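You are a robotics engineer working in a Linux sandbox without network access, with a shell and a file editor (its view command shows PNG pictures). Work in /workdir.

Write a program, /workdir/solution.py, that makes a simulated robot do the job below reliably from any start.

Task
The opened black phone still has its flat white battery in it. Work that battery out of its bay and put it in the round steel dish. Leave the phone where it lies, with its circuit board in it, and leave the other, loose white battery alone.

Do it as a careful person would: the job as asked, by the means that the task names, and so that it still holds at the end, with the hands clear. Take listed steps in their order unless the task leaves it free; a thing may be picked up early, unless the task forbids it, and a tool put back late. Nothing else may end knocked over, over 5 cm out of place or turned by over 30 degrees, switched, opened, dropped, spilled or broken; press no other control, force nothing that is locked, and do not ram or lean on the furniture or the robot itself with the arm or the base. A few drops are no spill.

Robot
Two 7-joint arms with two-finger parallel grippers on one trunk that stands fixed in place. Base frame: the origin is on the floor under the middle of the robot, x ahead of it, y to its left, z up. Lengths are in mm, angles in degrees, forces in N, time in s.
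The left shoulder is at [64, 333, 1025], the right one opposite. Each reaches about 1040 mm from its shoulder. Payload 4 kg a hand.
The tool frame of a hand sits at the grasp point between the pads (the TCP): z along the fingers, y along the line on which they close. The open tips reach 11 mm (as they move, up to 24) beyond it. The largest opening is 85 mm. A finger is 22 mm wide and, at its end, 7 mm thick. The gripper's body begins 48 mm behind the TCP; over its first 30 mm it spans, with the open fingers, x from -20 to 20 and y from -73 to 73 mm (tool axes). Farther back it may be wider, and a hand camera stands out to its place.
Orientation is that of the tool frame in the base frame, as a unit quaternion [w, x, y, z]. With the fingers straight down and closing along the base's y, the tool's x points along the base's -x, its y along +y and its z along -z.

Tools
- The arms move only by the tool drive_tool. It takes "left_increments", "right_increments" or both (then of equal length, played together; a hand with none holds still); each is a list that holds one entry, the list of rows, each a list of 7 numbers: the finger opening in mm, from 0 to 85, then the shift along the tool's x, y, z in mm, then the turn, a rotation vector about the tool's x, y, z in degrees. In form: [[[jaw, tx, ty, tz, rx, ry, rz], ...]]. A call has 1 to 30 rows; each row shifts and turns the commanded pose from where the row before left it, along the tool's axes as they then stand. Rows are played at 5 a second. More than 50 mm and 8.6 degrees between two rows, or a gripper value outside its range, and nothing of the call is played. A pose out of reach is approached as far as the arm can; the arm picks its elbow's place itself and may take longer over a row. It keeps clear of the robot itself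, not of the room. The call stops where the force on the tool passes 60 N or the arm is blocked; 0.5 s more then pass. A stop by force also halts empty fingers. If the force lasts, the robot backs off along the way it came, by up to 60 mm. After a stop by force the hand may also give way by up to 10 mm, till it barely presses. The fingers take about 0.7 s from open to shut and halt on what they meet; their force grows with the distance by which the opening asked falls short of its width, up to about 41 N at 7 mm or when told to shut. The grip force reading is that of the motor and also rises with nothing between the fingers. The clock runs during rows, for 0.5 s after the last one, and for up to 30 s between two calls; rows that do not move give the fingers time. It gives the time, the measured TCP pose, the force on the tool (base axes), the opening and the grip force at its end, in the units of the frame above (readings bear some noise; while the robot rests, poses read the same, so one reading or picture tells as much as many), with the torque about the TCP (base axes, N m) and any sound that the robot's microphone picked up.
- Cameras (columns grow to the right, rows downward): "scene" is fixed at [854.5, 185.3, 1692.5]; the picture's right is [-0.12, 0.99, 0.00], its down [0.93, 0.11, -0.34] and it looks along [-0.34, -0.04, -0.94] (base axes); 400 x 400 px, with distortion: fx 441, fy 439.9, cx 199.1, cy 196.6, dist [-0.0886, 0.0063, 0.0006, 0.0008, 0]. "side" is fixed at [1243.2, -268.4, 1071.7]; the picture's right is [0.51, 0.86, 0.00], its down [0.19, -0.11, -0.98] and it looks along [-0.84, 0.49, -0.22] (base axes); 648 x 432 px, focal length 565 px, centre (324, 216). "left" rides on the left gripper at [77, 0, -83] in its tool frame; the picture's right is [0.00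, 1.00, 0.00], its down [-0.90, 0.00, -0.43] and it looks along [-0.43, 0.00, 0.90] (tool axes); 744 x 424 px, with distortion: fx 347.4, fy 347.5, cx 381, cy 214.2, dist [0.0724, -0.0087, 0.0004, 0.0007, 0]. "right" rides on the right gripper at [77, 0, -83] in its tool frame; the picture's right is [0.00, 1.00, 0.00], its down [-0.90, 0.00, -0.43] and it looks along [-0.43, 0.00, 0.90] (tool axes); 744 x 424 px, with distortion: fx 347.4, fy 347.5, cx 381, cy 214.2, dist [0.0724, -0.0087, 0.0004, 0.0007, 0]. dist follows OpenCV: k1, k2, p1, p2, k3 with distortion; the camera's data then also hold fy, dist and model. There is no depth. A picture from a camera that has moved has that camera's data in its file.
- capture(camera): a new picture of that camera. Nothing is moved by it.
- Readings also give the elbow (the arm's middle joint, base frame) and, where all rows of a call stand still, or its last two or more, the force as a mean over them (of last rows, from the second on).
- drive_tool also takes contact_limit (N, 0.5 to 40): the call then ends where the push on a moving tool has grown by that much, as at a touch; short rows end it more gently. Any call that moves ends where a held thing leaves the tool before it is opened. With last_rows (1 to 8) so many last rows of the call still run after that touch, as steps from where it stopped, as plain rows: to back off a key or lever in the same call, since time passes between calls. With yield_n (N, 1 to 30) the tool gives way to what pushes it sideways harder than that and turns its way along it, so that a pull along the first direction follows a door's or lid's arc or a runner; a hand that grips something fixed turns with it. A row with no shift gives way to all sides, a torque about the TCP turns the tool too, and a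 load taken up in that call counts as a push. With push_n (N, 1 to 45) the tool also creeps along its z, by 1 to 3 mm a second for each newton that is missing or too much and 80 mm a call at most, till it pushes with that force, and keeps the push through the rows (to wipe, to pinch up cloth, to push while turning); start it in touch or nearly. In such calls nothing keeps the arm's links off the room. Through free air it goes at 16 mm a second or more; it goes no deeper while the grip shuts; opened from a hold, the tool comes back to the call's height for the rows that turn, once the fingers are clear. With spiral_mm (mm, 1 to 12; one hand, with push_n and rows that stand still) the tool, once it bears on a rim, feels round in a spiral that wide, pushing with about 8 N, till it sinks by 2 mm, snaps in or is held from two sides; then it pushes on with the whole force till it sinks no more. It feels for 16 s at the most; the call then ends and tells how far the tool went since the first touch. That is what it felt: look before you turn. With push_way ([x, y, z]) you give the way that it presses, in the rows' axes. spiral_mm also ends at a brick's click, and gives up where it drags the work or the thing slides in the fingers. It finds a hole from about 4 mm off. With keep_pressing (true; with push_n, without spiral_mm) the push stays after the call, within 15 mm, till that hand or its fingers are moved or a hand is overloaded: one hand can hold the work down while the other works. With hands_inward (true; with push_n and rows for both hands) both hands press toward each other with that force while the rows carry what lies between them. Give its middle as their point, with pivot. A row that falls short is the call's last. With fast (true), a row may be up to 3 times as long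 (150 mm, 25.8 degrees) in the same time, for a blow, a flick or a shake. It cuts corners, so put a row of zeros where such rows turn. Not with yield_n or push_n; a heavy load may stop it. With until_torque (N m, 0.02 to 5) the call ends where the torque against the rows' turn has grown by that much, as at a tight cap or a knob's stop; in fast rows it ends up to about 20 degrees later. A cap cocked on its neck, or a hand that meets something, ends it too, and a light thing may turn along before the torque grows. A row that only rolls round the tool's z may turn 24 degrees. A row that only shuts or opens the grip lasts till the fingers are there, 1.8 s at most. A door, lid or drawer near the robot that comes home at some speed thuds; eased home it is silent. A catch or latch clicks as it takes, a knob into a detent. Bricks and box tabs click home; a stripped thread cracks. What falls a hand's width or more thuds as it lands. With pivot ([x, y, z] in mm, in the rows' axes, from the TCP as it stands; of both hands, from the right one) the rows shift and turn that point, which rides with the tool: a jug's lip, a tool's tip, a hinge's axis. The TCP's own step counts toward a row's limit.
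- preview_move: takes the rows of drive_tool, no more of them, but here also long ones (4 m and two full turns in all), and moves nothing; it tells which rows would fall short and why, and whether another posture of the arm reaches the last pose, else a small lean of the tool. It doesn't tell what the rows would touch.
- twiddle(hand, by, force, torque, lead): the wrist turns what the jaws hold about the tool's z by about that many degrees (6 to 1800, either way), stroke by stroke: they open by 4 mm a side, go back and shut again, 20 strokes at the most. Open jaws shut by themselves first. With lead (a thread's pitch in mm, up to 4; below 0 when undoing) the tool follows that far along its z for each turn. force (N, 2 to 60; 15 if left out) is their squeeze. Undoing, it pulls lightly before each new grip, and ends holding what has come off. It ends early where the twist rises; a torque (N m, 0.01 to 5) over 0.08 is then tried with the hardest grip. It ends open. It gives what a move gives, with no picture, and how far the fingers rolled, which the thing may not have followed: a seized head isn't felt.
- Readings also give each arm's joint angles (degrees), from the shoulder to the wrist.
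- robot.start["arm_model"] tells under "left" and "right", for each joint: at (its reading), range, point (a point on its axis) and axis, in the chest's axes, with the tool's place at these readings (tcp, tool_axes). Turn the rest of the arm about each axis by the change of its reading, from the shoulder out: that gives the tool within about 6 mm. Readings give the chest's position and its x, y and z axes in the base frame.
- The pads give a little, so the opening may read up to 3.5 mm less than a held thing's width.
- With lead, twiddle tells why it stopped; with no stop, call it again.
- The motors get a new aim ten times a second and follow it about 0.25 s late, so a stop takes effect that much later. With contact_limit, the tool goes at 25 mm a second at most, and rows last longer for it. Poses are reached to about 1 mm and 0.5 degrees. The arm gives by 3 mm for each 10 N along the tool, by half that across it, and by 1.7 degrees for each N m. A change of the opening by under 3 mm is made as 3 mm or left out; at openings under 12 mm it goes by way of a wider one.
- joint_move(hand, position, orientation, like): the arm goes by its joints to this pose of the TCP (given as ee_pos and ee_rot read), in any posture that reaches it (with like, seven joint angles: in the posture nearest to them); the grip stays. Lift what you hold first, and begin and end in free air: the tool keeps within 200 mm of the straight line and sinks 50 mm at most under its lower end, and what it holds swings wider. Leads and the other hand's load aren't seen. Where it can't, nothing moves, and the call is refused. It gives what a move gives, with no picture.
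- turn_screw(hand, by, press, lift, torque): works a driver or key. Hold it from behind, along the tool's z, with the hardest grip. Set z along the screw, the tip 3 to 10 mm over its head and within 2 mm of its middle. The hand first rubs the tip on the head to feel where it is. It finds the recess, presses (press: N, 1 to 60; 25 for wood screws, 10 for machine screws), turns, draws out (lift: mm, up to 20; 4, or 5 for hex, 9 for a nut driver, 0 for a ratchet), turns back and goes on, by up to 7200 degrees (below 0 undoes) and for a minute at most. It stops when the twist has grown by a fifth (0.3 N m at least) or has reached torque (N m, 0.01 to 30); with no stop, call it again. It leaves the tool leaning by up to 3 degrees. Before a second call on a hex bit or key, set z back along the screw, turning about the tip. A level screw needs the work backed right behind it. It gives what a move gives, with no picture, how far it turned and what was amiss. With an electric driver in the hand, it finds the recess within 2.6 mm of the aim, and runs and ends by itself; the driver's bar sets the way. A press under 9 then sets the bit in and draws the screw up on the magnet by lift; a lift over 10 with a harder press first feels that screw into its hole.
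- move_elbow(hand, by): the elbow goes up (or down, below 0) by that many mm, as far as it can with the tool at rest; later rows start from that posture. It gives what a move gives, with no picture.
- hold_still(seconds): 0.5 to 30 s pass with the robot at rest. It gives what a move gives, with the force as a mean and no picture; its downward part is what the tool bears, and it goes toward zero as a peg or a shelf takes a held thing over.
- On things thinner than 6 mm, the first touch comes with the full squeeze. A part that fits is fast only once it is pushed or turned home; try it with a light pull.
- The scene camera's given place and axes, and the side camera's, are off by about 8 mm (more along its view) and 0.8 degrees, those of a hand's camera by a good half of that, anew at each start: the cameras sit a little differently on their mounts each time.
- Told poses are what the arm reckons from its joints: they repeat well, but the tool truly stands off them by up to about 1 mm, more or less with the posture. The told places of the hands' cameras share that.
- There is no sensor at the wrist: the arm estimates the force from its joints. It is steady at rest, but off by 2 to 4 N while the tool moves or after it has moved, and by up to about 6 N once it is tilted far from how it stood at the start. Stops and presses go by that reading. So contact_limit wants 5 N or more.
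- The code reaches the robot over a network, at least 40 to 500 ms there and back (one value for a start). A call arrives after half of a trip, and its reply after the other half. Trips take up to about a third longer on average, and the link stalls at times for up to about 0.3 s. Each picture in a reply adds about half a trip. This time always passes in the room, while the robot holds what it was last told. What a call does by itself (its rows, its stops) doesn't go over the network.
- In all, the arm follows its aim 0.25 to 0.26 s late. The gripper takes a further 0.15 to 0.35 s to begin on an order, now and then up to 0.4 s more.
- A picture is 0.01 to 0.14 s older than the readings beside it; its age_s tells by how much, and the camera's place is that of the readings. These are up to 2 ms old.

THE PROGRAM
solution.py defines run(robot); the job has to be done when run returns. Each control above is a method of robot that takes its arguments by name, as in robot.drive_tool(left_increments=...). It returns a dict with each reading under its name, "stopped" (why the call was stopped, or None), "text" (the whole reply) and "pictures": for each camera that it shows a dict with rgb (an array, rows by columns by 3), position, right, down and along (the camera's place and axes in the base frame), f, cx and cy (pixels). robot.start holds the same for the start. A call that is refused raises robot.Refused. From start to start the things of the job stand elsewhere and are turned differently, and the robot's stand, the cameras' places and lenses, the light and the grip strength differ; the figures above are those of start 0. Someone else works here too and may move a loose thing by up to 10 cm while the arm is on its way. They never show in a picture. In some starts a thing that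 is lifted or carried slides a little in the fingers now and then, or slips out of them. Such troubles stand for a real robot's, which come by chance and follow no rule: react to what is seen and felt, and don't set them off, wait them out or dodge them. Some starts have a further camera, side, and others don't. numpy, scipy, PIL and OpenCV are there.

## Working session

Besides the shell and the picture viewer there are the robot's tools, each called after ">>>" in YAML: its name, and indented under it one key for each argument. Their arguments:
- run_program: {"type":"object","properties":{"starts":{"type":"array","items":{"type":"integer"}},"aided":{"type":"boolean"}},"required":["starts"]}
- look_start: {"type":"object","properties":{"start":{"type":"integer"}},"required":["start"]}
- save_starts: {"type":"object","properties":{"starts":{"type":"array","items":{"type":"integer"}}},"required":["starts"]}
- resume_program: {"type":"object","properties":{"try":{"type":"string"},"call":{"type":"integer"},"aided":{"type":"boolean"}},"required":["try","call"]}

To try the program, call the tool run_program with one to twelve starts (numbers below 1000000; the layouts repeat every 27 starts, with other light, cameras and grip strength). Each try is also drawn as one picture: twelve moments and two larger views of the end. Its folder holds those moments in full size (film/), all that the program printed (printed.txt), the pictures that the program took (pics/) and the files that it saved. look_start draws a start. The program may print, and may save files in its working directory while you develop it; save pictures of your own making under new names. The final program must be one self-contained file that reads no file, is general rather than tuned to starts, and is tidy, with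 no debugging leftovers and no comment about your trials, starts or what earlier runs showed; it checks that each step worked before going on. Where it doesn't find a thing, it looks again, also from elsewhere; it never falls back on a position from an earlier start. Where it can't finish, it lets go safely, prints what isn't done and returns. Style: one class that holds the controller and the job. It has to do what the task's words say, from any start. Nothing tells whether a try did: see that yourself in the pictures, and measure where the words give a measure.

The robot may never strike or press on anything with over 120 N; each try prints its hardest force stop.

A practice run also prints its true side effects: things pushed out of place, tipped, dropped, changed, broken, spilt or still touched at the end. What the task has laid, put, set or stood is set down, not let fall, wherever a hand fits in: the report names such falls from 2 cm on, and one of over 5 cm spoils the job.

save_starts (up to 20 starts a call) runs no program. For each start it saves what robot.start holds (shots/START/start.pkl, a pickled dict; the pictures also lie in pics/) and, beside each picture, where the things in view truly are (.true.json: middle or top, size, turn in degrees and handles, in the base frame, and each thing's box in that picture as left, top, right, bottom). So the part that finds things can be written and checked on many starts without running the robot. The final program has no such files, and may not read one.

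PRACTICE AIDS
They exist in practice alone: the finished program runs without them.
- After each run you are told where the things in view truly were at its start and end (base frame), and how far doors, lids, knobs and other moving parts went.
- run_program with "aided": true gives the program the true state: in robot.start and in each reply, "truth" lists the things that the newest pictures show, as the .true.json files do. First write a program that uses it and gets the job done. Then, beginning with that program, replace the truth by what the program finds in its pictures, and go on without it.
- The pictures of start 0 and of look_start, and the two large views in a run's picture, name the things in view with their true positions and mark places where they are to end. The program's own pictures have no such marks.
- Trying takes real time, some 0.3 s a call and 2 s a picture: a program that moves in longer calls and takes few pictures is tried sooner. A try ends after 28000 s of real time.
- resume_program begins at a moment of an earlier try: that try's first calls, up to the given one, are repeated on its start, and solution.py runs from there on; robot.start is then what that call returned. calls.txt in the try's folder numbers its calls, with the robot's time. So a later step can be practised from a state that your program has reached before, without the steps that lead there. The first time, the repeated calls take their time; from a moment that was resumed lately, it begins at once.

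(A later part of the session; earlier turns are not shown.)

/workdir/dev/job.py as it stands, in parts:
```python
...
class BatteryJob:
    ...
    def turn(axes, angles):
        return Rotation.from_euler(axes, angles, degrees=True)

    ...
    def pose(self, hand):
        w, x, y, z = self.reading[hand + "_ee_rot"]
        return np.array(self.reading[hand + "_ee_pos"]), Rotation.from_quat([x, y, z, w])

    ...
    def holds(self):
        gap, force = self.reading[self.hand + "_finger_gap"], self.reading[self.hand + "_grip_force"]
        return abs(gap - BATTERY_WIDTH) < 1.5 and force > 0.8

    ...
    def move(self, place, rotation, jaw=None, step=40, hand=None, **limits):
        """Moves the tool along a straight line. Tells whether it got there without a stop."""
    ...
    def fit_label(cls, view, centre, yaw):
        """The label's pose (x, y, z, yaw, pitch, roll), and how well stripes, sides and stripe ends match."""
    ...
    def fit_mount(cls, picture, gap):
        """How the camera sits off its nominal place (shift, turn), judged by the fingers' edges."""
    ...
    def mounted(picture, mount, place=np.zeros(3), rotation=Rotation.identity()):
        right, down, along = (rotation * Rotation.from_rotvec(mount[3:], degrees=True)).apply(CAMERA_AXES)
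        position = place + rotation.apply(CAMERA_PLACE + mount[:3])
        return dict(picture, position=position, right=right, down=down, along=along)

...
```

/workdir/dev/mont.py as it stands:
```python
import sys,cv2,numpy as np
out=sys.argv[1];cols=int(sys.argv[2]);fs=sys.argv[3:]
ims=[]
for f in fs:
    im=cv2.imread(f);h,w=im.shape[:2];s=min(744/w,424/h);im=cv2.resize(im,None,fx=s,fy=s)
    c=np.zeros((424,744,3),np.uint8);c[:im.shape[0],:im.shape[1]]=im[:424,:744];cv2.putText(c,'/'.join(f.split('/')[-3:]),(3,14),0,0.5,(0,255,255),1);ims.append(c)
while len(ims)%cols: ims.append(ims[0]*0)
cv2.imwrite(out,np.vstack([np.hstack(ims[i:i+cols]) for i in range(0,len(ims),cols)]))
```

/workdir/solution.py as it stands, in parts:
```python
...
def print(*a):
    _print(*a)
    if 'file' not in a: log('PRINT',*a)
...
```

```bash
cd /workdir; cut -c1-260 runs/018_start25/log.txt | sed 's/ q \[[^]]*\]//' | head -150
```

```text
1 _run_code>find_dish>search_spots cap scene [('battery', [673.0, -183.0, 767.0], -92.0, 0), ('ts dish', [941.0, 60.0, 781.0], 92.0, 0)]
2 look_at>use>rest r t 2.0 [450.0, -380.3, 1059.7] F [0.6, 1.2, 0.4] gap 85.2 0.1  
3 find_dish>look_at>use l t 10.0 [880.1, 90.7, 963.4] F [0.9, 1.4, -1.4] gap 85.2 0.2  
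4 _run_code>find_dish>look_at l t 11.0 [880.2, 90.7, 963.4] F [0.6, 1.6, -1.6] gap 85.2 0.0  
5 find_dish>look_at>look cap left [('battery', [673.0, -183.0, 767.0], -92.0, 0), ('ts dish', [941.0, 60.0, 781.0], 92.0, 0), ('d phone', [673.0, -170.0, 765.0], -92.0, 0)]
      fit_rim [941.1  58.7 803.5] 1.0
6 _run_code>find_phone_battery>search_spots cap scene [('battery', [673.0, -183.0, 767.0], -92.0, 0), ('ts dish', [941.0, 60.0, 781.0], 92.0, 0), ('d phone', [673.0, -170.0, 765.0], -92.0, 0)]
7 look_at>use>rest l t 15.8 [450.5, 299.7, 1059.9] F [0.0, 2.2, -0.2] gap 85.2 0.0  
8 find_phone_battery>look_at>use r t 24.7 [643.6, -179.5, 940.8] F [1.8, 0.8, 0.5] gap 85.2 0.0  
9 _run_code>find_phone_battery>look_at r t 25.7 [642.9, -179.3, 911.4] F [2.7, 1.3, 1.2] gap 85.2 0.0  
10 find_phone_battery>look_at>look cap right [('battery', [673.0, -183.0, 767.0], -92.0, 0), ('ts dish', [941.0, 60.0, 781.0], 92.0, 0), ('d phone', [673.0, -170.0, 765.0], -92.0, 0)]
      fit_label [ 674.5 -185.2  769.6   88.4   -0.3   -0.1] [0.79, 0.6, 0.88]
      is_housed True
11 unseat>turn_in_place>take r t 29.8 [674.1, -183.6, 839.1] F [0.6, 1.0, 1.8] gap 68.0 0.2  
12 unseat>turn_in_place>take r t 31.2 [674.7, -182.9, 803.4] F [0.7, 0.7, 2.2] gap 68.4 0.0  
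13 turn_in_place>take>look cap right [('battery', [673.0, -183.0, 767.0], -92.0, 0), ('ts dish', [941.0, 60.0, 781.0], 92.0, 0), ('d phone', [673.0, -170.0, 765.0], -92.0, 0)]
      fit_label [ 673.7 -185.3  769.5   88.3   -0.6   -0.1] [0.85, 0.66, 0.96]
      is_housed True
14 unseat>turn_in_place>take r t 33.1 [673.6, -182.6, 793.0] F [0.6, 0.9, 1.9] gap 68.0 0.0  
15 turn_in_place>take>feel_down r t 34.7 [674.0, -182.5, 785.8] F [-0.3, 1.6, 7.1] gap 68.8 1.6  
16 unseat>turn_in_place>take r t 35.7 [673.7, -182.8, 786.9] F [1.4, 0.9, 1.3] gap 68.4 0.0  
17 turn_in_place>take>grip r t 36.9 [674.1, -183.0, 787.8] F [2.1, 0.4, 2.2] gap 62.8 2.4  
18 unseat>turn_in_place>bear r t 38.3 [673.8, -182.7, 795.9] F [1.0, 1.1, -1.0] gap 62.8 2.3  
19 unseat>turn_in_place>bear r t 41.9 [675.4, -185.5, 796.1] F [1.1, 1.1, -2.1] gap 62.8 2.0  
20 unseat>turn_in_place>bear r t 43.1 [675.6, -185.8, 791.2] F [1.4, 1.4, -0.8] gap 62.8 2.6  
21 turn_in_place>release>grip r t 44.5 [675.6, -185.8, 791.2] F [1.4, 1.4, -0.1] gap 70.8 0.1  
22 unseat>turn_in_place>release r t 45.9 [662.3, -181.2, 835.4] F [1.4, 1.2, -1.9] gap 70.8 0.0  
23 _run_code>find_battery_again>look_at r t 47.9 [641.6, -192.7, 882.0] F [1.0, 1.6, 0.2] gap 84.8 0.0  
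24 find_battery_again>look_at>look cap right [('battery', [674.0, -185.0, 769.0], 159.0, 0), ('ts dish', [941.0, 60.0, 781.0], 92.0, 0), ('d phone', [673.0, -170.0, 765.0], -91.0, 0)]
      fit_label [ 673.3 -184.3  772.1  158.4    0.3   -0.3] [0.75, 0.73, 0.95]
      is_housed False
25 take>use>rest r t 51.7 [449.0, -380.0, 1060.9] F [1.5, 1.6, 0.2] gap 84.8 0.1  
26 deliver>take>use l t 55.8 [648.7, -163.2, 943.8] F [1.1, 1.1, -0.1] gap 85.2 0.1  
27 _run_code>deliver>take l t 57.3 [669.3, -182.9, 841.7] F [0.6, 0.0, -2.0] gap 71.2 0.1  
28 _run_code>deliver>take l t 58.7 [669.7, -183.0, 805.6] F [0.4, 2.0, -0.5] gap 71.2 0.0  
29 deliver>take>look cap left [('battery', [674.0, -185.0, 769.0], 159.0, 0), ('ts dish', [941.0, 60.0, 781.0], 92.0, 0), ('d phone', [673.0, -170.0, 765.0], -91.0, 0)]
      fit_label [ 671.8 -186.   771.2  158.4    0.     0. ] [0.75, 0.64, 0.73]
      is_housed False
30 _run_code>deliver>take l t 60.6 [668.1, -184.5, 794.7] F [0.4, 1.5, -1.0] gap 71.2 0.1  
31 deliver>take>feel_down l t 62.3 [668.2, -184.7, 783.4] F [1.2, 1.3, -0.1] gap 71.2 0.1  
32 _run_code>deliver>take l t 63.3 [668.2, -184.4, 785.9] F [1.4, 1.2, -1.2] gap 71.2 0.0  
33 deliver>take>grip l t 65.2 [668.2, -184.5, 785.6] F [1.9, 1.3, -0.5] gap 62.8 35.4  
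34 _run_code>deliver>bear l t 66.6 [667.5, -184.1, 829.8] F [0.0, 1.4, -1.4] gap 62.8 35.3  
35 _run_code>deliver>bear l t 68.4 [767.8, -93.8, 830.4] F [-0.2, 1.1, -0.1] gap 55.2 0.2 stopped in row 5 (left hand): the held thing left the tool; the comman 
PRINT Trying again: the battery slipped out.
36 let_go>release>grip l t 69.8 [767.6, -94.0, 830.3] F [-0.3, 1.0, -0.2] gap 71.2 0.0  
37 _run_code>let_go>release l t 70.8 [763.8, -92.7, 834.6] F [-0.6, 0.6, -0.4] gap 71.2 0.1  
38 _run_code>find_battery_again>look_at l t 72.2 [745.8, -79.5, 881.6] F [1.2, 1.5, 0.4] gap 85.2 0.0  
39 find_battery_again>look_at>look cap left [('battery', [733.0, -132.0, 768.0], 160.0, 3), ('ts dish', [941.0, 60.0, 781.0], 92.0, 0), ('d phone', [673.0, -170.0, 765.0], -91.0, 0)]
      fit_label [ 731.1 -132.8  769.8  160.    -0.6    1.3] [0.61, 0.73, 0.75]
      is_housed False
40 _run_code>deliver>take l t 74.9 [727.1, -132.1, 839.6] F [0.7, 1.5, -2.1] gap 71.2 0.1  
41 _run_code>deliver>take l t 76.3 [726.9, -131.5, 802.6] F [0.1, 1.0, -1.3] gap 71.2 0.2  
42 deliver>take>look cap left [('battery', [733.0, -132.0, 768.0], 160.0, 3), ('ts dish', [941.0, 60.0, 781.0], 92.0, 0), ('d phone', [673.0, -170.0, 765.0], -91.0, 0)]
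      fit_label [ 731.  -132.6  769.8  159.6   -3.2    0.2] [0.91, 0.76, 0.63]
      is_housed False
43 _run_code>deliver>take l t 78.1 [727.3, -131.1, 793.6] F [0.0, 1.0, -1.3] gap 71.2 0.1  
44 deliver>take>feel_down l t 79.7 [727.0, -130.7, 781.5] F [0.5, 1.7, -1.4] gap 71.2 0.0  
45 _run_code>deliver>take l t 80.7 [726.8, -130.8, 783.0] F [0.1, 1.8, -1.7] gap 71.2 0.1  
46 deliver>take>grip l t 82.7 [726.7, -131.0, 783.4] F [0.2, 1.3, -2.0] gap 62.8 35.4  
47 _run_code>deliver>bear l t 84.3 [726.1, -131.2, 829.2] F [0.5, 1.3, -1.4] gap 52.4 0.1 stopped in row 5 (left hand): the held thing left the tool; the comman 
PRINT Trying again: the battery slipped out.
48 let_go>release>grip l t 85.5 [726.0, -131.2, 828.9] F [0.4, 1.3, -1.5] gap 71.2 0.2  
49 _run_code>let_go>release l t 86.6 [721.8, -129.2, 834.2] F [0.1, 0.9, -2.0] gap 71.2 0.1  
50 _run_code>find_battery_again>look_at l t 88.0 [705.2, -115.0, 881.2] F [-0.3, 0.3, 0.1] gap 85.2 0.0  
51 find_battery_again>look_at>look cap left [('battery', [727.0, -130.0, 768.0], 160.0, 4), ('ts dish', [941.0, 60.0, 781.0], 92.0, 0), ('d phone', [673.0, -170.0, 765.0], -91.0, 0)]
      fit_label [ 724.9 -130.3  770.5  160.1   -4.     0.2] [0.83, 0.82, 0.95]
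      is_housed False
52 _run_code>deliver>take l t 91.0 [721.1, -129.3, 839.9] F [1.0, 1.2, -1.3] gap 71.2 0.0  
53 _run_code>deliver>take l t 92.4 [721.1, -128.5, 804.0] F [-0.2, 2.0, -0.9] gap 71.2 0.1  
54 deliver>take>look cap left [('battery', [727.0, -130.0, 768.0], 160.0, 4), ('ts dish', [941.0, 60.0, 781.0], 92.0, 0), ('d phone', [673.0, -170.0, 765.0], -91.0, 0)]
      fit_label [ 725.1 -130.2  770.1  160.    -4.2    1. ] [0.95, 0.76, 0.8]
      is_housed False
55 _run_code>deliver>take l t 94.3 [721.1, -128.4, 793.9] F [-0.6, 2.1, -1.3] gap 71.2 0.0  
56 deliver>take>feel_down l t 95.9 [721.6, -128.7, 785.5] F [0.0, 3.1, 2.4] gap 71.5 0.5  
57 _run_code>deliver>take l t 96.9 [721.1, -128.7, 787.6] F [-0.3, 1.7, -0.9] gap 71.2 0.1  
58 deliver>take>grip l t 99.0 [721.2, -128.4, 787.6] F [-0.3, 1.5, -0.8] gap 62.8 34.9  
59 _run_code>deliver>bear l t 100.5 [720.8, -128.3, 833.4] F [-0.1, 0.9, -1.4] gap 53.5 0.1 stopped in row 5 (left hand): the held thing left the tool; the comman 
PRINT Trying again: the battery slipped out.
60 let_go>release>grip l t 101.7 [720.9, -128.1, 833.3] F [-0.1, 0.8, -1.5] gap 71.5 0.2  
61 _run_code>let_go>release l t 102.8 [719.9, -127.7, 834.4] F [0.7, 0.7, -1.3] gap 71.5 0.0  
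62 _run_code>find_battery_again>look_at l t 104.2 [700.1, -112.0, 882.3] F [0.2, 1.5, 0.2] gap 85.2 0.0  
63 find_battery_again>look_at>look cap left [('battery', [723.0, -129.0, 768.0], 160.0, 4), ('ts dish', [941.0, 60.0, 781.0], 92.0, 0), ('d phone', [674.0, -170.0, 765.0], -91.0, 0)]
      fit_label [ 721.8 -129.9  770.8  159.8   -4.5    0.2] [0.84, 0.8, 0.94]
      is_housed False
64 _run_code>deliver>take l t 106.9 [718.0, -128.0, 840.9] F [0.3, 1.9, -1.3] gap 71.2 0.0  
65 _run_code>deliver>take l t 108.3 [717.7, -128.6, 804.4] F [0.7, 2.0, -0.9] gap 71.2 0.1  
66 deliver>take>look cap left [('battery', [723.0, -129.0, 768.0], 160.0, 4), ('ts dish', [941.0, 60.0, 781.0], 92.0, 0), ('d phone', [674.0, -170.0, 765.0], -91.0, 0)]
      fit_label [ 721.4 -129.4  770.4  159.7   -4.6    0.9] [0.94, 0.75, 0.65]
      is_housed False
67 _run_code>deliver>take l t 110.3 [718.0, -127.7, 793.9] F [0.2, 2.6, -1.5] gap 71.2 0.0  
68 deliver>take>feel_down l t 111.9 [718.3, -128.4, 785.5] F [-1.0, 2.9, 1.6] gap 71.5 1.0  
69 _run_code>deliver>take l t 112.9 [717.2, -127.8, 787.3] F [0.8, 2.0, -1.4] gap 71.2 0.1  
70 deliver>take>grip l t 114.8 [717.4, -127.5, 787.8] F [0.2, 2.1, 1.3] gap 62.8 35.4  
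71 _run_code>deliver>bear l t 116.4 [717.7, -127.0, 832.4] F [0.5, 1.6, -2.7] gap 62.8 35.0  
72 _run_code>deliver>bear l t 119.2 [936.3, 61.6, 833.4] F [0.1, 0.8, -1.1] gap 62.8 34.9  
73 _run_code>deliver>look cap left [('battery', [942.0, 60.0, 812.0], 163.0, 6), ('ts dish', [941.0, 60.0, 781.0], 92.0, 0), ('d phone', [674.0, -170.0, 765.0], -92.0, 0)]
      fit_rim [941.6  59.1 802. ] 0.6000000238418579
74 _run_code>deliver>bear l t 120.5 [937.4, 61.0, 833.2] F [-0.1, 0.8, -1.4] gap 62.8 35.8  
75 _run_code>deliver>feel_down l t 124.4 [937.0, 61.5, 797.2] F [0.7, 1.6, -0.3] gap 62.8 35.0 stopped in row 17 (left hand): the force on the tool changed by as muc 
76 _run_code>deliver>feel_down l t 126.1 [937.5, 61.1, 797.2] F [1.0, 1.7, 0.0] gap 62.8 35.1 stopped in row 5 (left hand): the force on the tool changed by as much 
77 _run_code>deliver>bear l t 127.5 [937.2, 61.5, 833.4] F [0.1, 1.4, -2.4] gap 62.8 34.8  
PRINT Trying again: the battery did not go down into the dish.
78 _run_code>let_go>bear l t 129.7 [768.5, -84.3, 834.8] F [-0.4, 0.7, -1.2] gap 55.2 0.0 stopped in row 8 (left hand): the held thing left the tool; the comman 
PRINT On the way back: the battery slipped out.
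79 let_go>release>grip l t 130.9 [768.7, -83.8, 834.6] F [-0.6, 0.5, -1.2] gap 71.2 0.0  
80 _run_code>let_go>release l t 131.9 [768.7, -83.8, 834.6] F [-0.6, 0.4, -1.2] gap 71.2 0.1  
81 _run_code>find_battery_again>look_at l t 133.3 [746.2, -70.0, 882.1] F [0.7, 0.9, 0.3] gap 85.2 0.1  
82 find_battery_again>look_at>look cap left [('battery', [803.0, -59.0, 768.0], 166.0, 2), ('ts dish', [941.0, 60.0, 781.0], 92.0, 0), ('d phone', [674.0, -170.0, 765.0], -92.0, 0)]
      fit_label [801.3 -60.  771.6 166.5   0.5  -2.7] [0.88, 0.85, 0.93]
      is_housed False
83 _run_code>deliver>take l t 136.0 [796.9, -59.8, 841.6] F [1.2, 1.1, -1.0] gap 71.2 0.1  
84 _run_code>deliver>take l t 137.4 [797.1, -59.5, 804.8] F [-0.7, 2.4, -1.4] gap 71.2 0.1  
85 deliver>take>look cap left [('battery', [803.0, -59.0, 768.0], 166.0, 2), ('ts dish', [941.0, 60.0, 781.0], 92.0, 0), ('d phone', [674.0, -170.0, 765.0], -92.0, 0)]
      fit_label [800.8 -59.4 770.7 166.3   1.1  -1. ] [0.78, 0.78, 0.95]
      is_housed True
PRINT Trying again: the battery is no longer where it was.
86 let_go>release>grip l t 139.1 [797.1, -59.5, 804.8] F [-0.7, 2.4, -1.4] gap 71.2 0.1  
87 _run_code>let_go>release l t 140.3 [772.9, -54.4, 834.3] F [-0.4, 2.0, -1.3] gap 71.2 0.1  
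88 _run_code>find_battery_again>look_at l t 141.7 [771.8, -45.1, 883.2] F [-0.9, 0.7, -1.3] gap 85.2 0.1  
89 find_battery_again>look_at>look cap left [('battery', [803.0, -59.0, 768.0], 166.0, 2), ('ts dish', [941.0, 60.0, 781.0], 92.0, 0), ('d phone', [674.0, -170.0, 765.0], -92.0, 0)]
      fit_label [801.4 -59.3 771.1 166.7   1.6   0.1] [0.73, 0.84, 0.94]
      is_housed False
90 _run_code>deliver>take l t 144.3 [797.0, -58.7, 840.6] F [0.1, 1.4, -0.9] gap 71.2 0.1  
91 _run_code>deliver>take l t 145.7 [796.6, -58.3, 805.4] F [-0.1, 1.0, 0.1] gap 71.2 0.0  
92 deliver>take>look cap left [('battery', [803.0, -59.0, 768.0], 166.0, 2), ('ts dish', [941.0, 60.0, 781.0], 92.0, 0), ('d phone', [674.0, -170.0, 765.0], -92.0, 0)]
      fit_label [800.8 -59.3 771.5 166.2   1.2  -1.3] [0.79, 0.76, 0.94]
      is_housed True
PRINT Trying again: the battery is no longer where it was.
93 let_go>release>grip l t 147.4 [796.9, -58.2, 804.5] F [0.1, 0.8, 0.2] gap 71.2 0.1  
94 _run_code>let_go>release l t 148.6 [773.2, -52.6, 834.8] F [-0.6, 0.7, -0.5] gap 71.2 0.0  
95 _run_code>find_battery_again>look_at l t 150.0 [771.2, -44.0, 882.4] F [-0.2, 0.6, -1.0] gap 85.2 0.0  
96 find_battery_again>look_at>look cap left [('battery', [803.0, -59.0, 768.0], 166.0, 2), ('ts dish', [941.0, 60.0, 781.0], 92.0, 0), ('d phone', [674.0, -170.0, 765.0], -92.0, 0)]
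      fit_label [801.  -59.6 771.2 166.5   1.1  -0. ] [0.71, 0.83, 0.95]
      is_housed False
97 _run_code>deliver>take l t 152.8 [796.4, -58.8, 840.5] F [0.3, 1.7, -0.9] gap 71.2 0.0  
98 _run_code>deliver>take l t 154.2 [796.3, -58.3, 804.5] F [0.6, 1.4, -1.2] gap 71.2 0.0  
99 deliver>take>look cap left [('battery', [803.0, -59.0, 768.0], 166.0, 2), ('ts dish', [941.0, 60.0, 781.0], 92.0, 0), ('d phone', [674.0, -170.0, 765.0], -92.0, 0)]
      fit_label [800.7 -59.4 771.  166.4   1.3  -1.1] [0.75, 0.77, 0.95]
      is_housed True
PRINT Trying again: the battery is no longer where it was.
100 let_go>release>grip l t 155.8 [796.4, -58.2, 804.7] F [0.5, 1.4, -1.2] gap 71.2 0.0  
101 _run_code>let_go>release l t 157.0 [772.0, -52.4, 834.5] F [-0.8, 0.3, -0.8] gap 71.2 0.1  
102 _run_code>find_battery_again>look_at l t 158.4 [771.1, -43.7, 883.0] F [1.1, 0.1, 0.0] gap 85.2 0.1  
103 find_battery_again>look_at>look cap left [('battery', [803.0, -59.0, 768.0], 166.0, 2), ('ts dish', [941.0, 60.0, 781.0], 92.0, 0), ('d phone', [674.0, -170.0, 765.0], -92.0, 0)]
      fit_label [801.4 -59.5 771.5 166.6   1.   -0. ] [0.73, 0.84, 0.93]
      is_housed False
104 _run_code>deliver>take l t 161.0 [796.9, -58.8, 841.1] F [0.1, 1.0, -1.9] gap 71.2 0.0  
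105 _run_code>deliver>take l t 162.4 [796.4, -58.2, 805.0] F [-0.9, 1.6, -0.7] gap 71.2 0.1  
106 deliver>take>look cap left [('battery', [803.0, -59.0, 768.0], 166.0, 2), ('ts dish', [941.0, 60.0, 781.0], 92.0, 0), ('d phone', [674.0, -170.0, 765.0], -92.0, 0)]
```

```bash
cd /workdir; cut -c1-260 runs/018_start20/log.txt | sed 's/ q \[[^]]*\]//' | head -90; cat runs/018_start25/printed.txt | head -20; ls runs/018_start25/pics | head -40
```

```text
1 _run_code>find_dish>search_spots cap scene [('battery', [673.0, 48.0, 767.0], -92.0, 0), ('ts dish', [721.0, 367.0, 781.0], -53.0, 0), ('d phone', [673.0, 61.0, 765.0], -92.0, 0)]
2 look_at>use>rest r t 3.0 [450.2, -379.9, 1060.4] F [-0.2, 1.6, 2.7] gap 85.1 0.0  
3 find_dish>look_at>use l t 10.8 [687.9, 370.1, 974.5] F [-0.4, -0.8, 0.1] gap 85.1 0.1  
4 _run_code>find_dish>look_at l t 11.8 [687.7, 370.1, 974.6] F [-0.4, -0.8, 0.0] gap 85.1 0.0  
5 find_dish>look_at>look cap left [('battery', [673.0, 48.0, 767.0], -92.0, 0), ('ts dish', [721.0, 367.0, 781.0], -53.0, 0), ('d phone', [673.0, 61.0, 765.0], -92.0, 0)]
      fit_rim [721.7 366.8 802.9] 1.0
6 _run_code>find_phone_battery>search_spots cap scene [('battery', [673.0, 48.0, 767.0], -92.0, 0), ('ts dish', [721.0, 367.0, 781.0], -53.0, 0), ('d phone', [673.0, 61.0, 765.0], -92.0, 0)]
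7 _run_code>find_phone_battery>look_at l t 15.5 [641.7, 66.7, 910.9] F [1.2, -1.7, -1.2] gap 85.1 0.1  
8 find_phone_battery>look_at>look cap left [('battery', [673.0, 48.0, 767.0], -92.0, 0), ('ts dish', [721.0, 367.0, 781.0], -53.0, 0), ('d phone', [673.0, 61.0, 765.0], -92.0, 0)]
      fit_label [673.9  44.3 768.7  88.4  -0.2   0.1] [0.91, 0.66, 0.95]
      is_housed True
9 unseat>turn_in_place>take l t 19.4 [673.5, 42.6, 838.2] F [0.1, 0.1, 1.4] gap 68.4 0.2  
10 unseat>turn_in_place>take l t 20.8 [672.9, 42.0, 802.4] F [-0.6, 0.1, -0.4] gap 68.4 0.2  
11 turn_in_place>take>look cap left [('battery', [673.0, 48.0, 767.0], -92.0, 0), ('ts dish', [721.0, 367.0, 781.0], -53.0, 0), ('d phone', [673.0, 61.0, 765.0], -92.0, 0)]
      fit_label [673.2  45.4 769.4  88.5   0.6  -0.1] [0.9, 0.67, 0.94]
      is_housed True
12 unseat>turn_in_place>take l t 22.5 [673.3, 43.3, 792.8] F [-0.3, -0.1, -0.2] gap 68.4 0.0  
13 turn_in_place>take>feel_down l t 24.3 [674.0, 42.9, 785.9] F [-0.1, -0.6, 1.8] gap 68.4 0.2 stopped in row 5 (left hand): the force on the tool changed by as much 
14 unseat>turn_in_place>take l t 25.4 [672.9, 42.8, 786.9] F [0.4, 0.4, 0.5] gap 68.4 0.0  
15 turn_in_place>take>grip l t 26.8 [672.9, 43.1, 787.5] F [0.6, -0.4, 1.6] gap 62.9 1.4  
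16 unseat>turn_in_place>bear l t 28.3 [672.6, 43.0, 794.8] F [-0.9, -1.3, -0.1] gap 62.9 1.5  
17 unseat>turn_in_place>bear l t 30.9 [674.5, 43.4, 795.8] F [0.0, -1.3, -0.1] gap 62.9 1.9  
18 unseat>turn_in_place>bear l t 32.2 [673.9, 44.3, 789.9] F [1.1, -0.8, 0.9] gap 62.9 1.5  
19 turn_in_place>release>grip l t 33.4 [673.9, 44.3, 789.9] F [1.2, -0.8, 1.1] gap 70.9 0.0  
20 unseat>turn_in_place>release l t 34.8 [659.2, 49.1, 834.8] F [1.1, 1.9, 1.0] gap 70.9 0.1  
21 _run_code>find_battery_again>look_at l t 36.0 [641.6, 58.7, 880.8] F [1.2, 1.5, -0.3] gap 84.7 0.1  
22 find_battery_again>look_at>look cap left [('battery', [670.0, 46.0, 769.0], -22.0, 0), ('ts dish', [721.0, 367.0, 781.0], -53.0, 0), ('d phone', [673.0, 61.0, 765.0], -92.0, 0)]
      fit_label [672.5  44.6 771.7 158.3   0.3   0.1] [0.89, 0.8, 0.98]
      is_housed False
23 _run_code>deliver>take l t 38.4 [673.4, 43.5, 839.4] F [3.0, -0.9, -0.6] gap 70.9 0.0  
24 _run_code>deliver>take l t 39.9 [673.3, 44.1, 804.0] F [0.1, -0.8, -0.2] gap 70.9 0.1  
25 deliver>take>look cap left [('battery', [670.0, 46.0, 769.0], -22.0, 0), ('ts dish', [721.0, 367.0, 781.0], -53.0, 0), ('d phone', [673.0, 61.0, 765.0], -92.0, 0)]
      fit_label [672.   45.1 771.3 158.4   0.8  -0.1] [0.95, 0.73, 0.98]
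      is_housed False
26 _run_code>deliver>take l t 41.7 [672.6, 43.9, 793.0] F [1.4, -0.5, -0.4] gap 70.9 0.0  
27 deliver>take>feel_down l t 43.3 [673.5, 44.4, 783.0] F [1.4, -1.3, 2.6] gap 71.2 0.2  
28 _run_code>deliver>take l t 44.4 [673.4, 44.6, 783.9] F [0.5, -2.2, 0.4] gap 70.9 0.1  
29 deliver>take>grip l t 46.2 [673.3, 44.6, 785.3] F [0.7, 0.4, 2.8] gap 63.3 18.8  
30 _run_code>deliver>bear l t 47.6 [672.2, 44.3, 828.2] F [0.9, -1.1, -2.2] gap 63.3 18.9  
31 _run_code>deliver>bear l t 50.5 [722.3, 366.7, 828.3] F [-1.4, -1.1, -1.2] gap 54.7 0.1 stopped in row 12 (left hand): the held thing left the tool; the comma 
PRINT Trying again: the battery slipped out.
32 let_go>release>grip l t 52.0 [722.2, 366.7, 828.1] F [-0.9, -1.1, -1.2] gap 70.9 0.0  
33 _run_code>let_go>release l t 53.0 [719.3, 366.4, 835.6] F [1.2, -0.2, -1.2] gap 70.9 0.1  
34 _run_code>find_battery_again>look_at l t 54.2 [688.6, 364.6, 881.0] F [0.8, -2.1, -0.4] gap 84.7 0.0  
35 find_battery_again>look_at>look cap left [('battery', [721.0, 359.0, 776.0], 2.0, 0), ('ts dish', [721.0, 367.0, 781.0], -53.0, 0), ('d phone', [673.0, 61.0, 765.0], -92.0, 0)]
      fit_label [723.9 359.1 778.6   2.2  -0.2  -0.1] [0.84, 0.45, 0.85]
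      is_housed True
36 unseat>turn_in_place>take l t 56.6 [726.2, 358.4, 848.4] F [0.0, -2.3, 1.1] gap 68.0 0.1  
37 unseat>turn_in_place>take l t 58.0 [726.0, 358.8, 812.2] F [-0.6, -0.6, 0.2] gap 68.0 0.1  
38 turn_in_place>take>look cap left [('battery', [721.0, 359.0, 776.0], 2.0, 0), ('ts dish', [721.0, 367.0, 781.0], -53.0, 0), ('d phone', [673.0, 61.0, 765.0], -92.0, 0)]
      fit_label [723.8 359.3 778.2   2.2  -0.3  -0.1] [0.79, 0.31, 0.8]
      is_housed True
39 unseat>turn_in_place>take l t 60.0 [726.4, 358.8, 801.9] F [0.6, 0.7, 0.4] gap 68.0 0.0  
40 turn_in_place>take>feel_down l t 61.6 [726.6, 359.1, 793.4] F [0.5, 0.1, 5.2] gap 68.0 0.4  
41 unseat>turn_in_place>take l t 62.7 [725.8, 359.1, 794.6] F [-0.5, -1.0, -0.4] gap 68.0 0.2  
42 turn_in_place>take>grip l t 63.9 [726.0, 359.0, 795.0] F [-0.1, -0.9, -0.2] gap 62.9 2.0  
43 unseat>turn_in_place>bear l t 65.3 [726.2, 359.4, 803.2] F [0.2, -0.7, -0.6] gap 62.9 2.4  
44 unseat>turn_in_place>bear l t 68.0 [724.4, 360.0, 803.0] F [1.4, -1.7, -1.7] gap 62.9 2.6  
45 unseat>turn_in_place>bear l t 69.4 [725.0, 360.8, 799.0] F [0.0, -0.3, 1.4] gap 62.9 2.4  
46 turn_in_place>release>grip l t 70.9 [724.7, 360.7, 797.9] F [0.4, -1.9, 0.1] gap 70.9 0.1  
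47 unseat>turn_in_place>release l t 72.1 [720.6, 348.9, 834.8] F [-0.8, -2.5, 0.5] gap 70.9 0.0  
48 _run_code>find_battery_again>look_at l t 74.7 [691.4, 357.7, 881.2] F [1.1, -1.0, -1.2] gap 84.7 0.1  
49 find_battery_again>look_at>look cap left [('battery', [722.0, 360.0, 776.0], 71.0, 0), ('ts dish', [721.0, 367.0, 781.0], -53.0, 0), ('d phone', [673.0, 61.0, 765.0], -92.0, 0)]
      fit_label [723.6 362.  778.5  70.9  -0.2   0.1] [0.82, 0.52, 0.82]
      is_housed False
50 _run_module_as_main>_run_code>lies_in_dish l t 77.1 [690.8, 360.2, 890.5] F [0.7, -0.4, -1.0] gap 84.7 0.1  
51 _run_code>lies_in_dish>look cap left [('battery', [722.0, 360.0, 776.0], 71.0, 0), ('ts dish', [721.0, 367.0, 781.0], -53.0, 0), ('d phone', [673.0, 61.0, 765.0], -92.0, 0)]
      fit_label [723.  361.5 778.2  71.   -0.4  -0.1] [0.84, 0.53, 0.84]
      is_housed False
      fit_rim [721.3 366.3 802. ] 0.9900000095367432
PRINT The battery lies in the dish.
52 let_go>release>grip l t 79.5 [690.7, 360.4, 890.7] F [0.7, -0.4, -1.0] gap 70.9 0.0  
53 _run_module_as_main>_run_code>rest l t 81.9 [450.4, 299.7, 1059.8] F [-0.7, 1.0, 0.1] gap 70.9 0.1  
Trying again: the battery slipped out.
Trying again: the battery slipped out.
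Trying again: the battery slipped out.
Trying again: the battery did not go down into the dish.
On the way back: the battery slipped out.
Trying again: the battery is no longer where it was.
Trying again: the battery is no longer where it was.
Trying again: the battery is no longer where it was.
Trying again: the battery is no longer where it was.
Trying again: the battery is no longer where it was.
Trying again: the battery is no longer where it was.
Trying again: the battery is no longer where it was.
Trying again: the battery is no longer where it was.
Trying again: the battery is no longer where it was.
Not done: the battery is not known to be in the dish (too many tries).
000_left.json
000_left.png
000_right.json
000_right.png
000_scene.json
000_scene.png
000_side.json
000_side.png
001_scene.json
001_scene.png
006_left.json
006_left.png
007_scene.json
007_scene.png
012_right.json
012_right.png
016_right.json
016_right.png
030_right.json
030_right.png
036_left.json
036_left.png
048_left.json
048_left.png
052_left.json
052_left.png
063_left.json
063_left.png
067_left.json
067_left.png
077_left.json
077_left.png
081_left.json
081_left.png
090_left.json
090_left.png
101_left.json
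101_left.png
104_left.json
104_left.png
```

View /workdir/runs/018_start25/film.png

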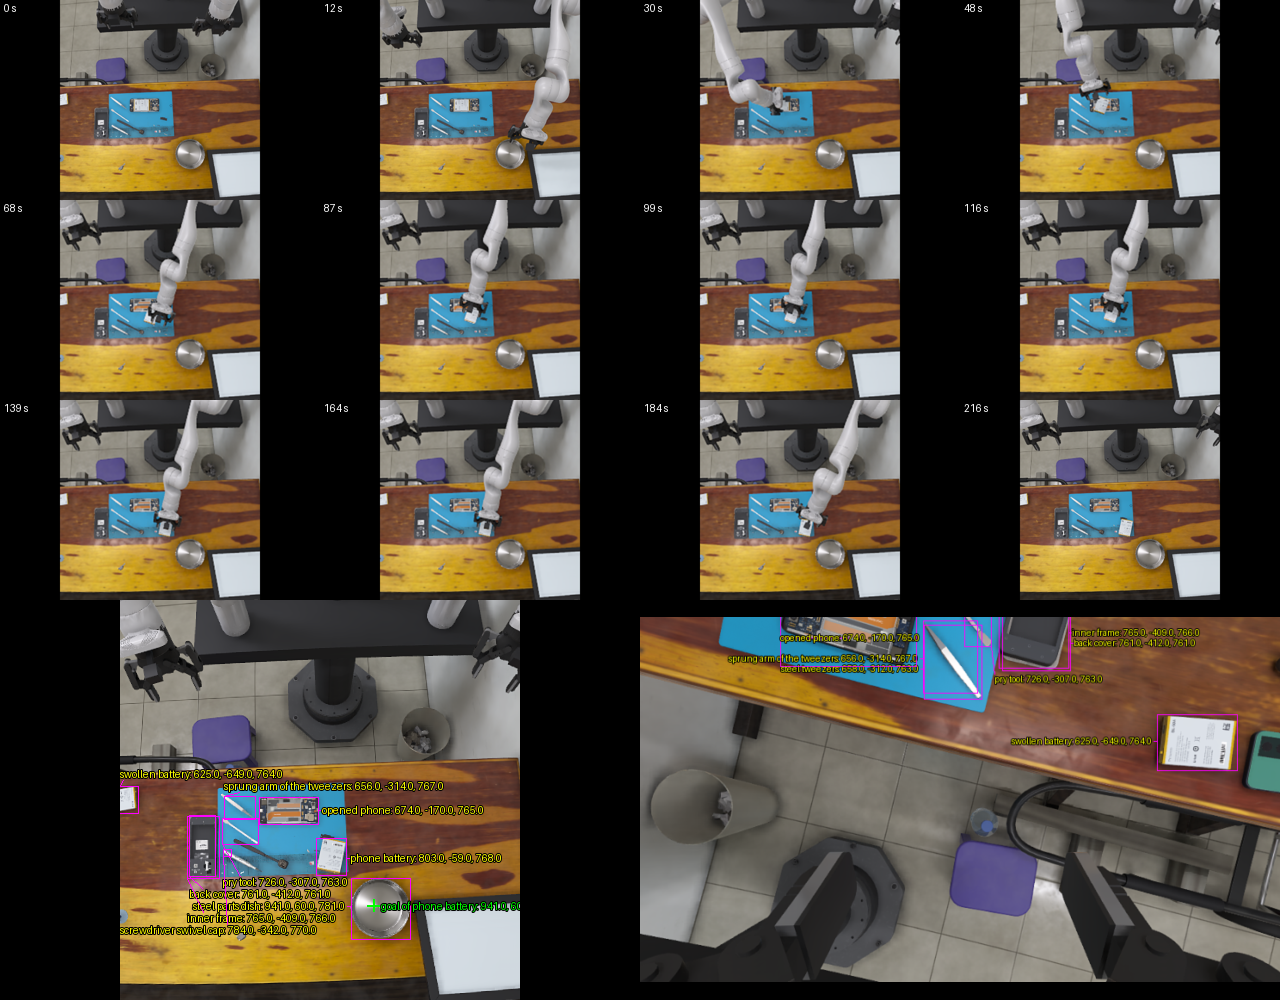

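```bash
cd /workdir; sed -n 30,62p runs/018_start25/calls.txt | cut -c1-220; cat dev/mk.sh; sed -n 1,60p dev/x3.py
```

```text
30 60.6 s drive_tool
31 62.3 s drive_tool
32 63.3 s drive_tool
33 65.2 s drive_tool
34 66.6 s drive_tool
35 68.4 s drive_tool
36 69.8 s drive_tool
37 70.8 s drive_tool
38 72.2 s drive_tool
39 72.3 s capture
40 74.9 s drive_tool
41 76.3 s drive_tool
42 76.4 s capture
43 78.1 s drive_tool
44 79.7 s drive_tool
45 80.7 s drive_tool
46 82.7 s drive_tool
47 84.3 s drive_tool
48 85.5 s drive_tool
49 86.6 s drive_tool
50 88.0 s drive_tool
51 88.1 s capture
52 91.0 s drive_tool
53 92.4 s drive_tool
54 92.5 s capture
55 94.3 s drive_tool
56 95.9 s drive_tool
57 96.9 s drive_tool
58 99.0 s drive_tool
59 100.5 s drive_tool
60 101.7 s drive_tool
61 102.8 s drive_tool
62 104.2 s drive_tool
cat dev/vis.py dev/core1.py > solution.py; echo "$2" >> solution.py; cat $1 >> solution.py
def run(robot):
    c=C(robot)
    B=np.array(thing(robot.start,'phone battery')['centre'])+[0,0,2.]
    h=min(c.aim,key=lambda h:np.linalg.norm(B-c.shoulder(h)))
    c.swing(h,*c.view(h,B,200));c.move(h,still=1)
    b=c.battery(h,B)
    base=-92 if h=='right' else 88
    def target(b,lean,up,gap=68):
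        yaw=base+(b[3]-base+90)%180-90
        Rt=tool(yaw,lean)
        return b[:3]+[0,0,up]-Rt.apply([-8 if lean>2 else 0,0,reach(gap)]),Rt
    for need in range(0,40):
        if c.stretch(h,*target(b,need,14))<731:break
    for lean,dz,seq in VARIANTS:
        lean=max(lean,need)
        p,Rt=target(b,lean,12);c.move(h,p,Rt,68,still=1)
        b=c.battery(h,b[:3],radius=25)
        p,Rt=target(b,lean,4)
        c.move(h,p,Rt,68,still=1);pz=p[2]-4
        c.move(h,c.aim[h][0]-[0,0,12],step=2,contact_limit=6,tag='touch')
        depth=pz-c.pose(h)[0][2];lat=Rt.inv().apply(c.pose(h)[0]-p)[1]
        p0=c.pose(h)[0];p1=np.r_[p[:2],p0[2]+dz]
        c.move(h,p1,Rt,tag='raise');g0=c.last[h+'_finger_gap'];r0=c.pose(h)[0][2]-p0[2];t0=c.last['time']
        c.last=robot.drive_tool(**{h+'_increments':[[[j,0,0,0,0,0,0] for j in seq]]});c.jaw[h]=seq[-1];c.show(h,'close');L=c.last
        o='%s L%d dz%.1f %s: lat %.1f g %.1f r %.1f>%.1f t %.1f gap %.1f %.0fN'%('COCKED' if abs(b[5])>1.2 or abs(b[4])>1.5 else '',lean,dz,seq[-1],lat,g0,r0,c.pose(h)[0][2]-p0[2],L['time']-t0,L[h+'_finger_gap'],L[h+'_grip_force'])
        c.move(h,p1+[0,0,6],step=3,still=8,tag='lift');L=c.last;st=L['stopped']
        q,su=fit_label(c.look(h),b[:3]+[0,0,3],b[3])
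        log('R',o,'> %.0fN'%L[h+'_grip_force'],'stop' if st else '','OK' if c.tr()[0][1][2]>769 else 'FAIL',c.tr()[0][1][2],'roll %.1f'%q[5])
        if not st: c.move(h,p1+[0,0,.5],step=3,still=1)
        c.move(h,jaw=68,still=2)
```

```bash
cd /workdir; python dev/mont.py view/a.png 2 runs/018_start25/pics/036_left.png runs/018_start25/pics/052_left.png runs/018_start25/pics/090_left.png runs/018_start25/pics/104_left.png
```

```text
(no output)
```

View /workdir/view/a.png

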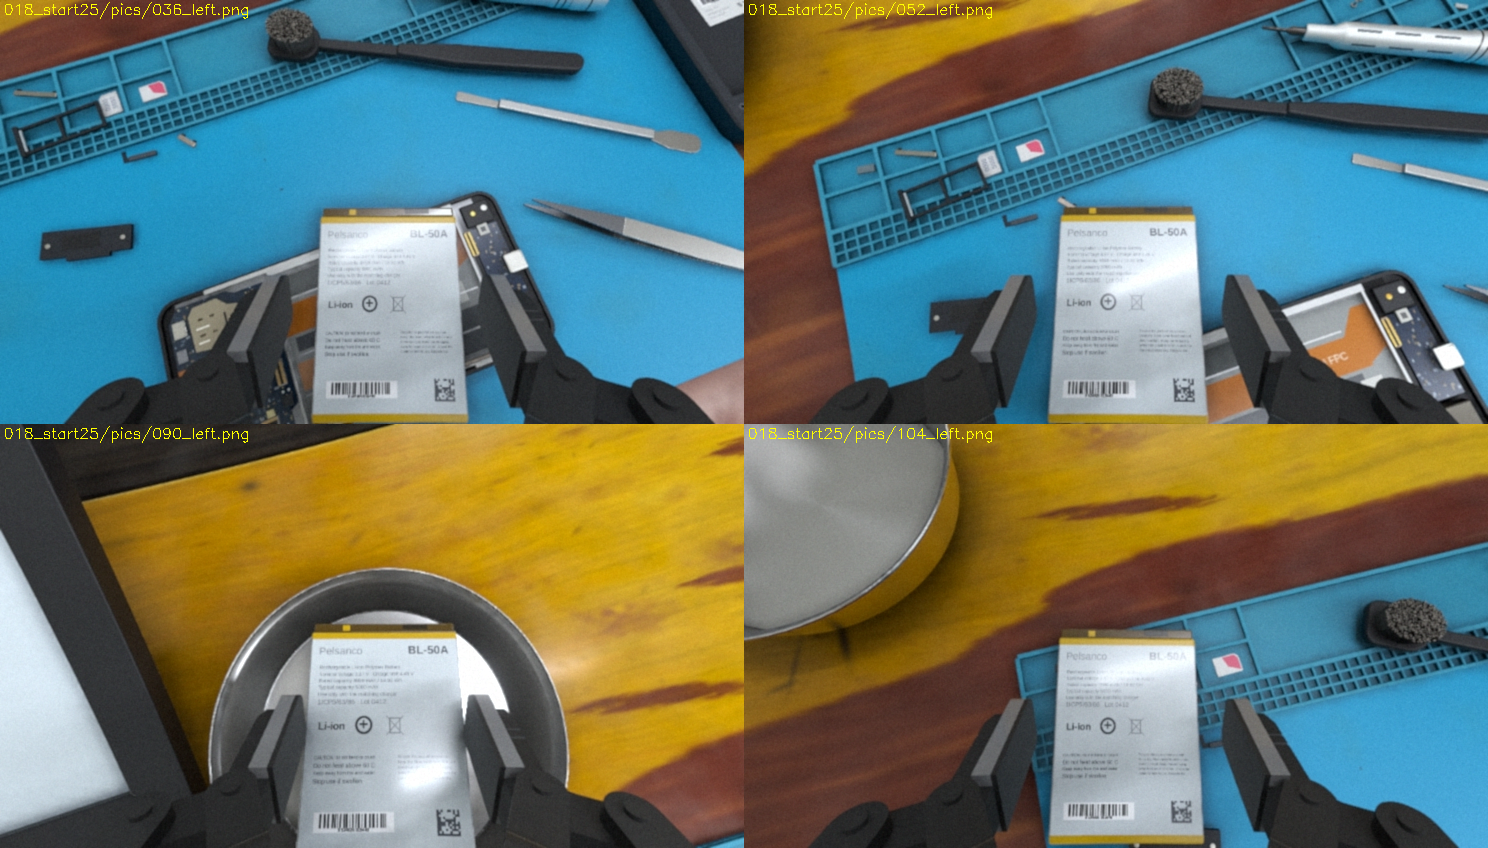

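```bash
cd /workdir; cat > dev/xh.py <<'EOF'

import pickle
np.set_printoptions(suppress=True,precision=1,linewidth=250)
def log(*a):
    with open('log.txt','a') as f: print(*a,file=f)
def thing(L,n):
    return next((t for t in L.get('truth',[]) if t['name']==n),None)
class X(BatteryJob):
    def setup(s,hand,jaw):
        s.hand=hand;s.jaw[hand]=jaw
    def state(s,tag='',pic=True):
        h=s.hand;L=s.reading;o=''
        if pic:
            v=s.look();t=thing(s.cap,'phone battery');p,R=s.pose(h)
            if t:
                c=np.array(t['centre'],float)+[0,0,2.5]
                q,su=s.fit_label(v,c,t['yaw'])
                Rb=s.turn('ZYX',q[3:]);
                o='bat %s tilt %s | in hand %s pitch %.1f roll %.1f sup %s'%(t['centre'],t['tilt'],R.inv().apply(q[:3]-p),q[4],q[5],np.round(su,1))
        log(tag,'t',L['time'],L[h+'_ee_pos'],'gap',L[h+'_finger_gap'],L[h+'_grip_force'],(L['stopped'] or '')[:200],o)
    def look(s):
        hand=s.hand
        s.cap=s.robot.capture(camera=hand);picture=s.cap['pictures'][hand]
        if s.taken_from is None:
            mount,support=s.fit_mount(picture,s.reading[hand+'_finger_gap'])
            if support>0.75: s.mount[hand]=mount
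        return s.mounted(picture,s.mount[hand],*s.pose(hand))
    def wait(s,t):
        s.reading=s.robot.hold_still(seconds=t)
EOF
cat > dev/e1.py <<'EOF'
def run(robot):
    log(list(robot.start.keys()))
    c=X(robot);c.setup('left',55.)
    p,R=c.pose('left')
    c.state('gripped')
    c.move(p+[0,0,20],R,step=10);c.state('lift20')
    c.wait(10);c.state('wait')
    c.move(p+[0,0,45],R,step=15);c.state('lift45')
    c.wait(10);c.state('wait')
    for i in range(6):
        for d in (100,0):
            ok=c.move(p+[0,d,45],R,step=10 if i<2 else 30);c.state('carry')
            if not c.holds(): return
EOF
cat dev/job.py dev/xh.py dev/e1.py > solution.py
```

```text
(no output)
```

>>> resume_program:
  try: "018_start25"
  call: 33
  aided: true

```text
start 25: the program ran to its end; ended at 94 s after 11 calls; force stops 0; side effects: phone battery was let fall 4 cm into its place; picture: runs/019_start25/film.png
truly, at the start (base frame, mm): phone battery middle [673.0, -183.0, 767.0], turned -92.0 degrees; steel parts dish middle [941.0, 60.0, 781.0], turned 92.0 degrees; camera gasket middle [682.0, -24.0, 763.0], turned -58.0 degrees; sprung arm of the tweezers middle [656.0, -314.0, 767.0], turned to 4.2 degrees (shut 4.0, open 0.0); steel tweezers middle [657.0, -312.0, 763.0], turned 52.0 degrees
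truly, at the end (base frame, mm): phone battery middle [670.0, -136.0, 770.0], turned 154.0 degrees; steel parts dish middle [941.0, 60.0, 781.0], turned 92.0 degrees; main board middle [675.0, -115.0, 766.0], turned -91.0 degrees; opened phone middle [673.0, -170.0, 765.0], turned -91.0 degrees; camera gasket middle [682.0, -24.0, 763.0], turned -58.0 degrees; speaker cover middle [753.0, -67.0, 763.0], turned -104.0 degrees; repair mat middle [725.0, -192.0, 762.0], turned -90.0 degrees; power key middle [787.0, -121.0, 763.0], turned -142.0 degrees; fingerprint sensor middle [789.0, -98.0, 763.0], turned -94.0 degrees; sim tray middle [813.0, -68.0, 765.0], turned -85.0 degrees; sim card middle [820.0, -112.0, 762.0], turned -88.0 degrees; sim card middle [820.0, -91.0, 762.0], turned 3.0 degrees; cleaning brush middle [788.0, -250.0, 772.0], turned -118.0 degrees; volume key middle [837.0, -60.0, 763.0], turned -113.0 degrees; key seal middle [837.0, -36.0, 763.0], turned -98.0 degrees; sprung arm of the tweezers middle [656.0, -314.0, 767.0], turned to 4.2 degrees (shut 4.0, open 0.0)
truly, parts that move: sprung arm of the tweezers turns from 4 (shut) to 0 (open) degrees: 4.2 at the start, 4.2 to 4.2 on the way, 4.2 at the end; screwdriver swivel cap turns from 0 (shut) to 360 (open) degrees: -0 at the start, -0 to -0 on the way, -0 at the end
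```

```bash
cd /workdir; cat runs/019_start25/log.txt | cut -c1-330
```

```text
['stopped', 'text', 'time', 'left_ee_pos', 'left_ee_rot', 'left_contact_force', 'left_mean force', 'left_torque', 'left_finger_gap', 'left_grip_force', 'left_joint angles', 'left_elbow', 'right_ee_pos', 'right_ee_rot', 'right_contact_force', 'right_mean force', 'right_torque', 'right_finger_gap', 'right_grip_force', 'right_joint
gripped t 65.2 [667.9, -184.8, 785.4] gap 62.8 35.0  bat [674.0, -186.0, 769.0] tilt 0 | in hand [-5.   0.1 11.9] pitch -1.2 roll -0.1 sup [0.4 0.5 0.5]
lift20 t 67.0 [668.2, -184.5, 805.5] gap 62.8 34.8  bat [674.0, -186.0, 789.0] tilt 0 | in hand [-5.   0.  11.9] pitch -0.6 roll 0.2 sup [0.4 0.5 0.5]
wait t 78.1 [668.1, -184.4, 805.2] gap 62.8 35.2  bat [674.0, -186.0, 788.0] tilt 0 | in hand [-5.1  0.1 12. ] pitch -0.5 roll 0.2 sup [0.4 0.5 0.5]
lift45 t 79.9 [667.9, -184.7, 829.6] gap 62.8 35.1  bat [674.0, -186.0, 813.0] tilt 0 | in hand [-4.9  0.  12. ] pitch -0.6 roll 0.1 sup [0.4 0.5 0.5]
wait t 91.0 [667.6, -184.5, 830.4] gap 62.8 35.3  bat [674.0, -186.0, 814.0] tilt 0 | in hand [-5.   0.  11.9] pitch -0.5 roll -0.0 sup [0.4 0.5 0.5]
carry t 93.7 [668.2, -114.1, 830.7] gap 55.2 0.1 stopped in row 8 (left hand): the held thing left the tool; the commanded pose is now the measured one bat [670.0, -136.0, 770.0] tilt 2 | in hand [-31.   20.3  50.7] pitch -0.3 roll -0.6 sup [0.7 0.4 0.9]
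```

>>> resume_program:
  try: "018_start25"
  call: 46
  aided: true

```text
start 25: the program ran to its end; ended at 114 s after 11 calls; force stops 0; side effects: none; picture: runs/020_start25/film.png
truly, at the start (base frame, mm): phone battery middle [673.0, -183.0, 767.0], turned -92.0 degrees; steel parts dish middle [941.0, 60.0, 781.0], turned 92.0 degrees; camera gasket middle [682.0, -24.0, 763.0], turned -58.0 degrees; sprung arm of the tweezers middle [656.0, -314.0, 767.0], turned to 4.2 degrees (shut 4.0, open 0.0); steel tweezers middle [657.0, -312.0, 763.0], turned 52.0 degrees
truly, at the end (base frame, mm): phone battery middle [944.0, 51.0, 776.0], turned 155.0 degrees; steel parts dish middle [941.0, 59.0, 781.0], turned 92.0 degrees; sim tray middle [813.0, -68.0, 765.0], turned -85.0 degrees; picture frame middle [1047.0, 326.0, 818.0], turned -90.0 degrees; sim card middle [820.0, -112.0, 762.0], turned -88.0 degrees; speaker cover middle [753.0, -67.0, 763.0], turned -104.0 degrees; main board middle [675.0, -115.0, 766.0], turned -91.0 degrees; sprung arm of the tweezers middle [656.0, -314.0, 767.0], turned to 4.2 degrees (shut 4.0, open 0.0); steel tweezers middle [657.0, -312.0, 763.0], turned 52.0 degrees; repair mat middle [725.0, -192.0, 762.0], turned -90.0 degrees; cleaning brush middle [788.0, -250.0, 772.0], turned -118.0 degrees; opened phone middle [673.0, -170.0, 765.0], turned -91.0 degrees; pry tool middle [726.0, -307.0, 763.0], turned -126.0 degrees; connector bracket middle [1000.0, -300.0, 761.0], turned -90.0 degrees; back cover middle [761.0, -412.0, 761.0], turned -180.0 degrees; inner frame middle [765.0, -409.0, 766.0], turned 179.0 degrees
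truly, parts that move: sprung arm of the tweezers turns from 4 (shut) to 0 (open) degrees: 4.2 at the start, 4.2 to 4.2 on the way, 4.2 at the end; screwdriver swivel cap turns from 0 (shut) to 360 (open) degrees: -0 at the start, -0 to -0 on the way, -0 at the end
```

```bash
cd /workdir; cat runs/020_start25/log.txt | cut -c1-330 | tail -n +2
```

```text
gripped t 84.4 [927.0, 12.7, 795.9] gap 56.9 1.8  bat [944.0, 51.0, 776.0] tilt 0 | in hand [-10.3 -38.5  14.9] pitch 0.0 roll 0.0 sup [0.5 0.1 0.2]
lift20 t 86.2 [926.2, 11.5, 810.8] gap 54.8 0.1  bat [944.0, 51.0, 776.0] tilt 0 | in hand [-19.  -41.5  27.5] pitch 0.1 roll 0.1 sup [0.5 0.3 0.5]
wait t 97.4 [926.2, 11.3, 811.0] gap 54.8 0.0  bat [944.0, 51.0, 776.0] tilt 0 | in hand [-19.  -41.7  27.6] pitch 0.1 roll -0.1 sup [0.5 0.3 0.5]
lift45 t 99.1 [926.6, 11.4, 835.7] gap 54.8 0.0  bat [944.0, 51.0, 776.0] tilt 0 | in hand [-37.6 -41.6  43.8] pitch -0.1 roll -0.2 sup [0.5 0.3 0.4]
wait t 110.1 [926.7, 11.3, 835.9] gap 54.8 0.1  bat [944.0, 51.0, 776.0] tilt 0 | in hand [-37.8 -41.6  44.2] pitch 0.0 roll -0.3 sup [0.5 0.3 0.4]
carry t 113.4 [926.7, 110.4, 837.2] gap 54.8 0.0  bat [944.0, 51.0, 776.0] tilt 0 | in hand [-26.5  55.5  59. ] pitch 0.0 roll -0.3 sup [0.5 0.2 0.6]
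```

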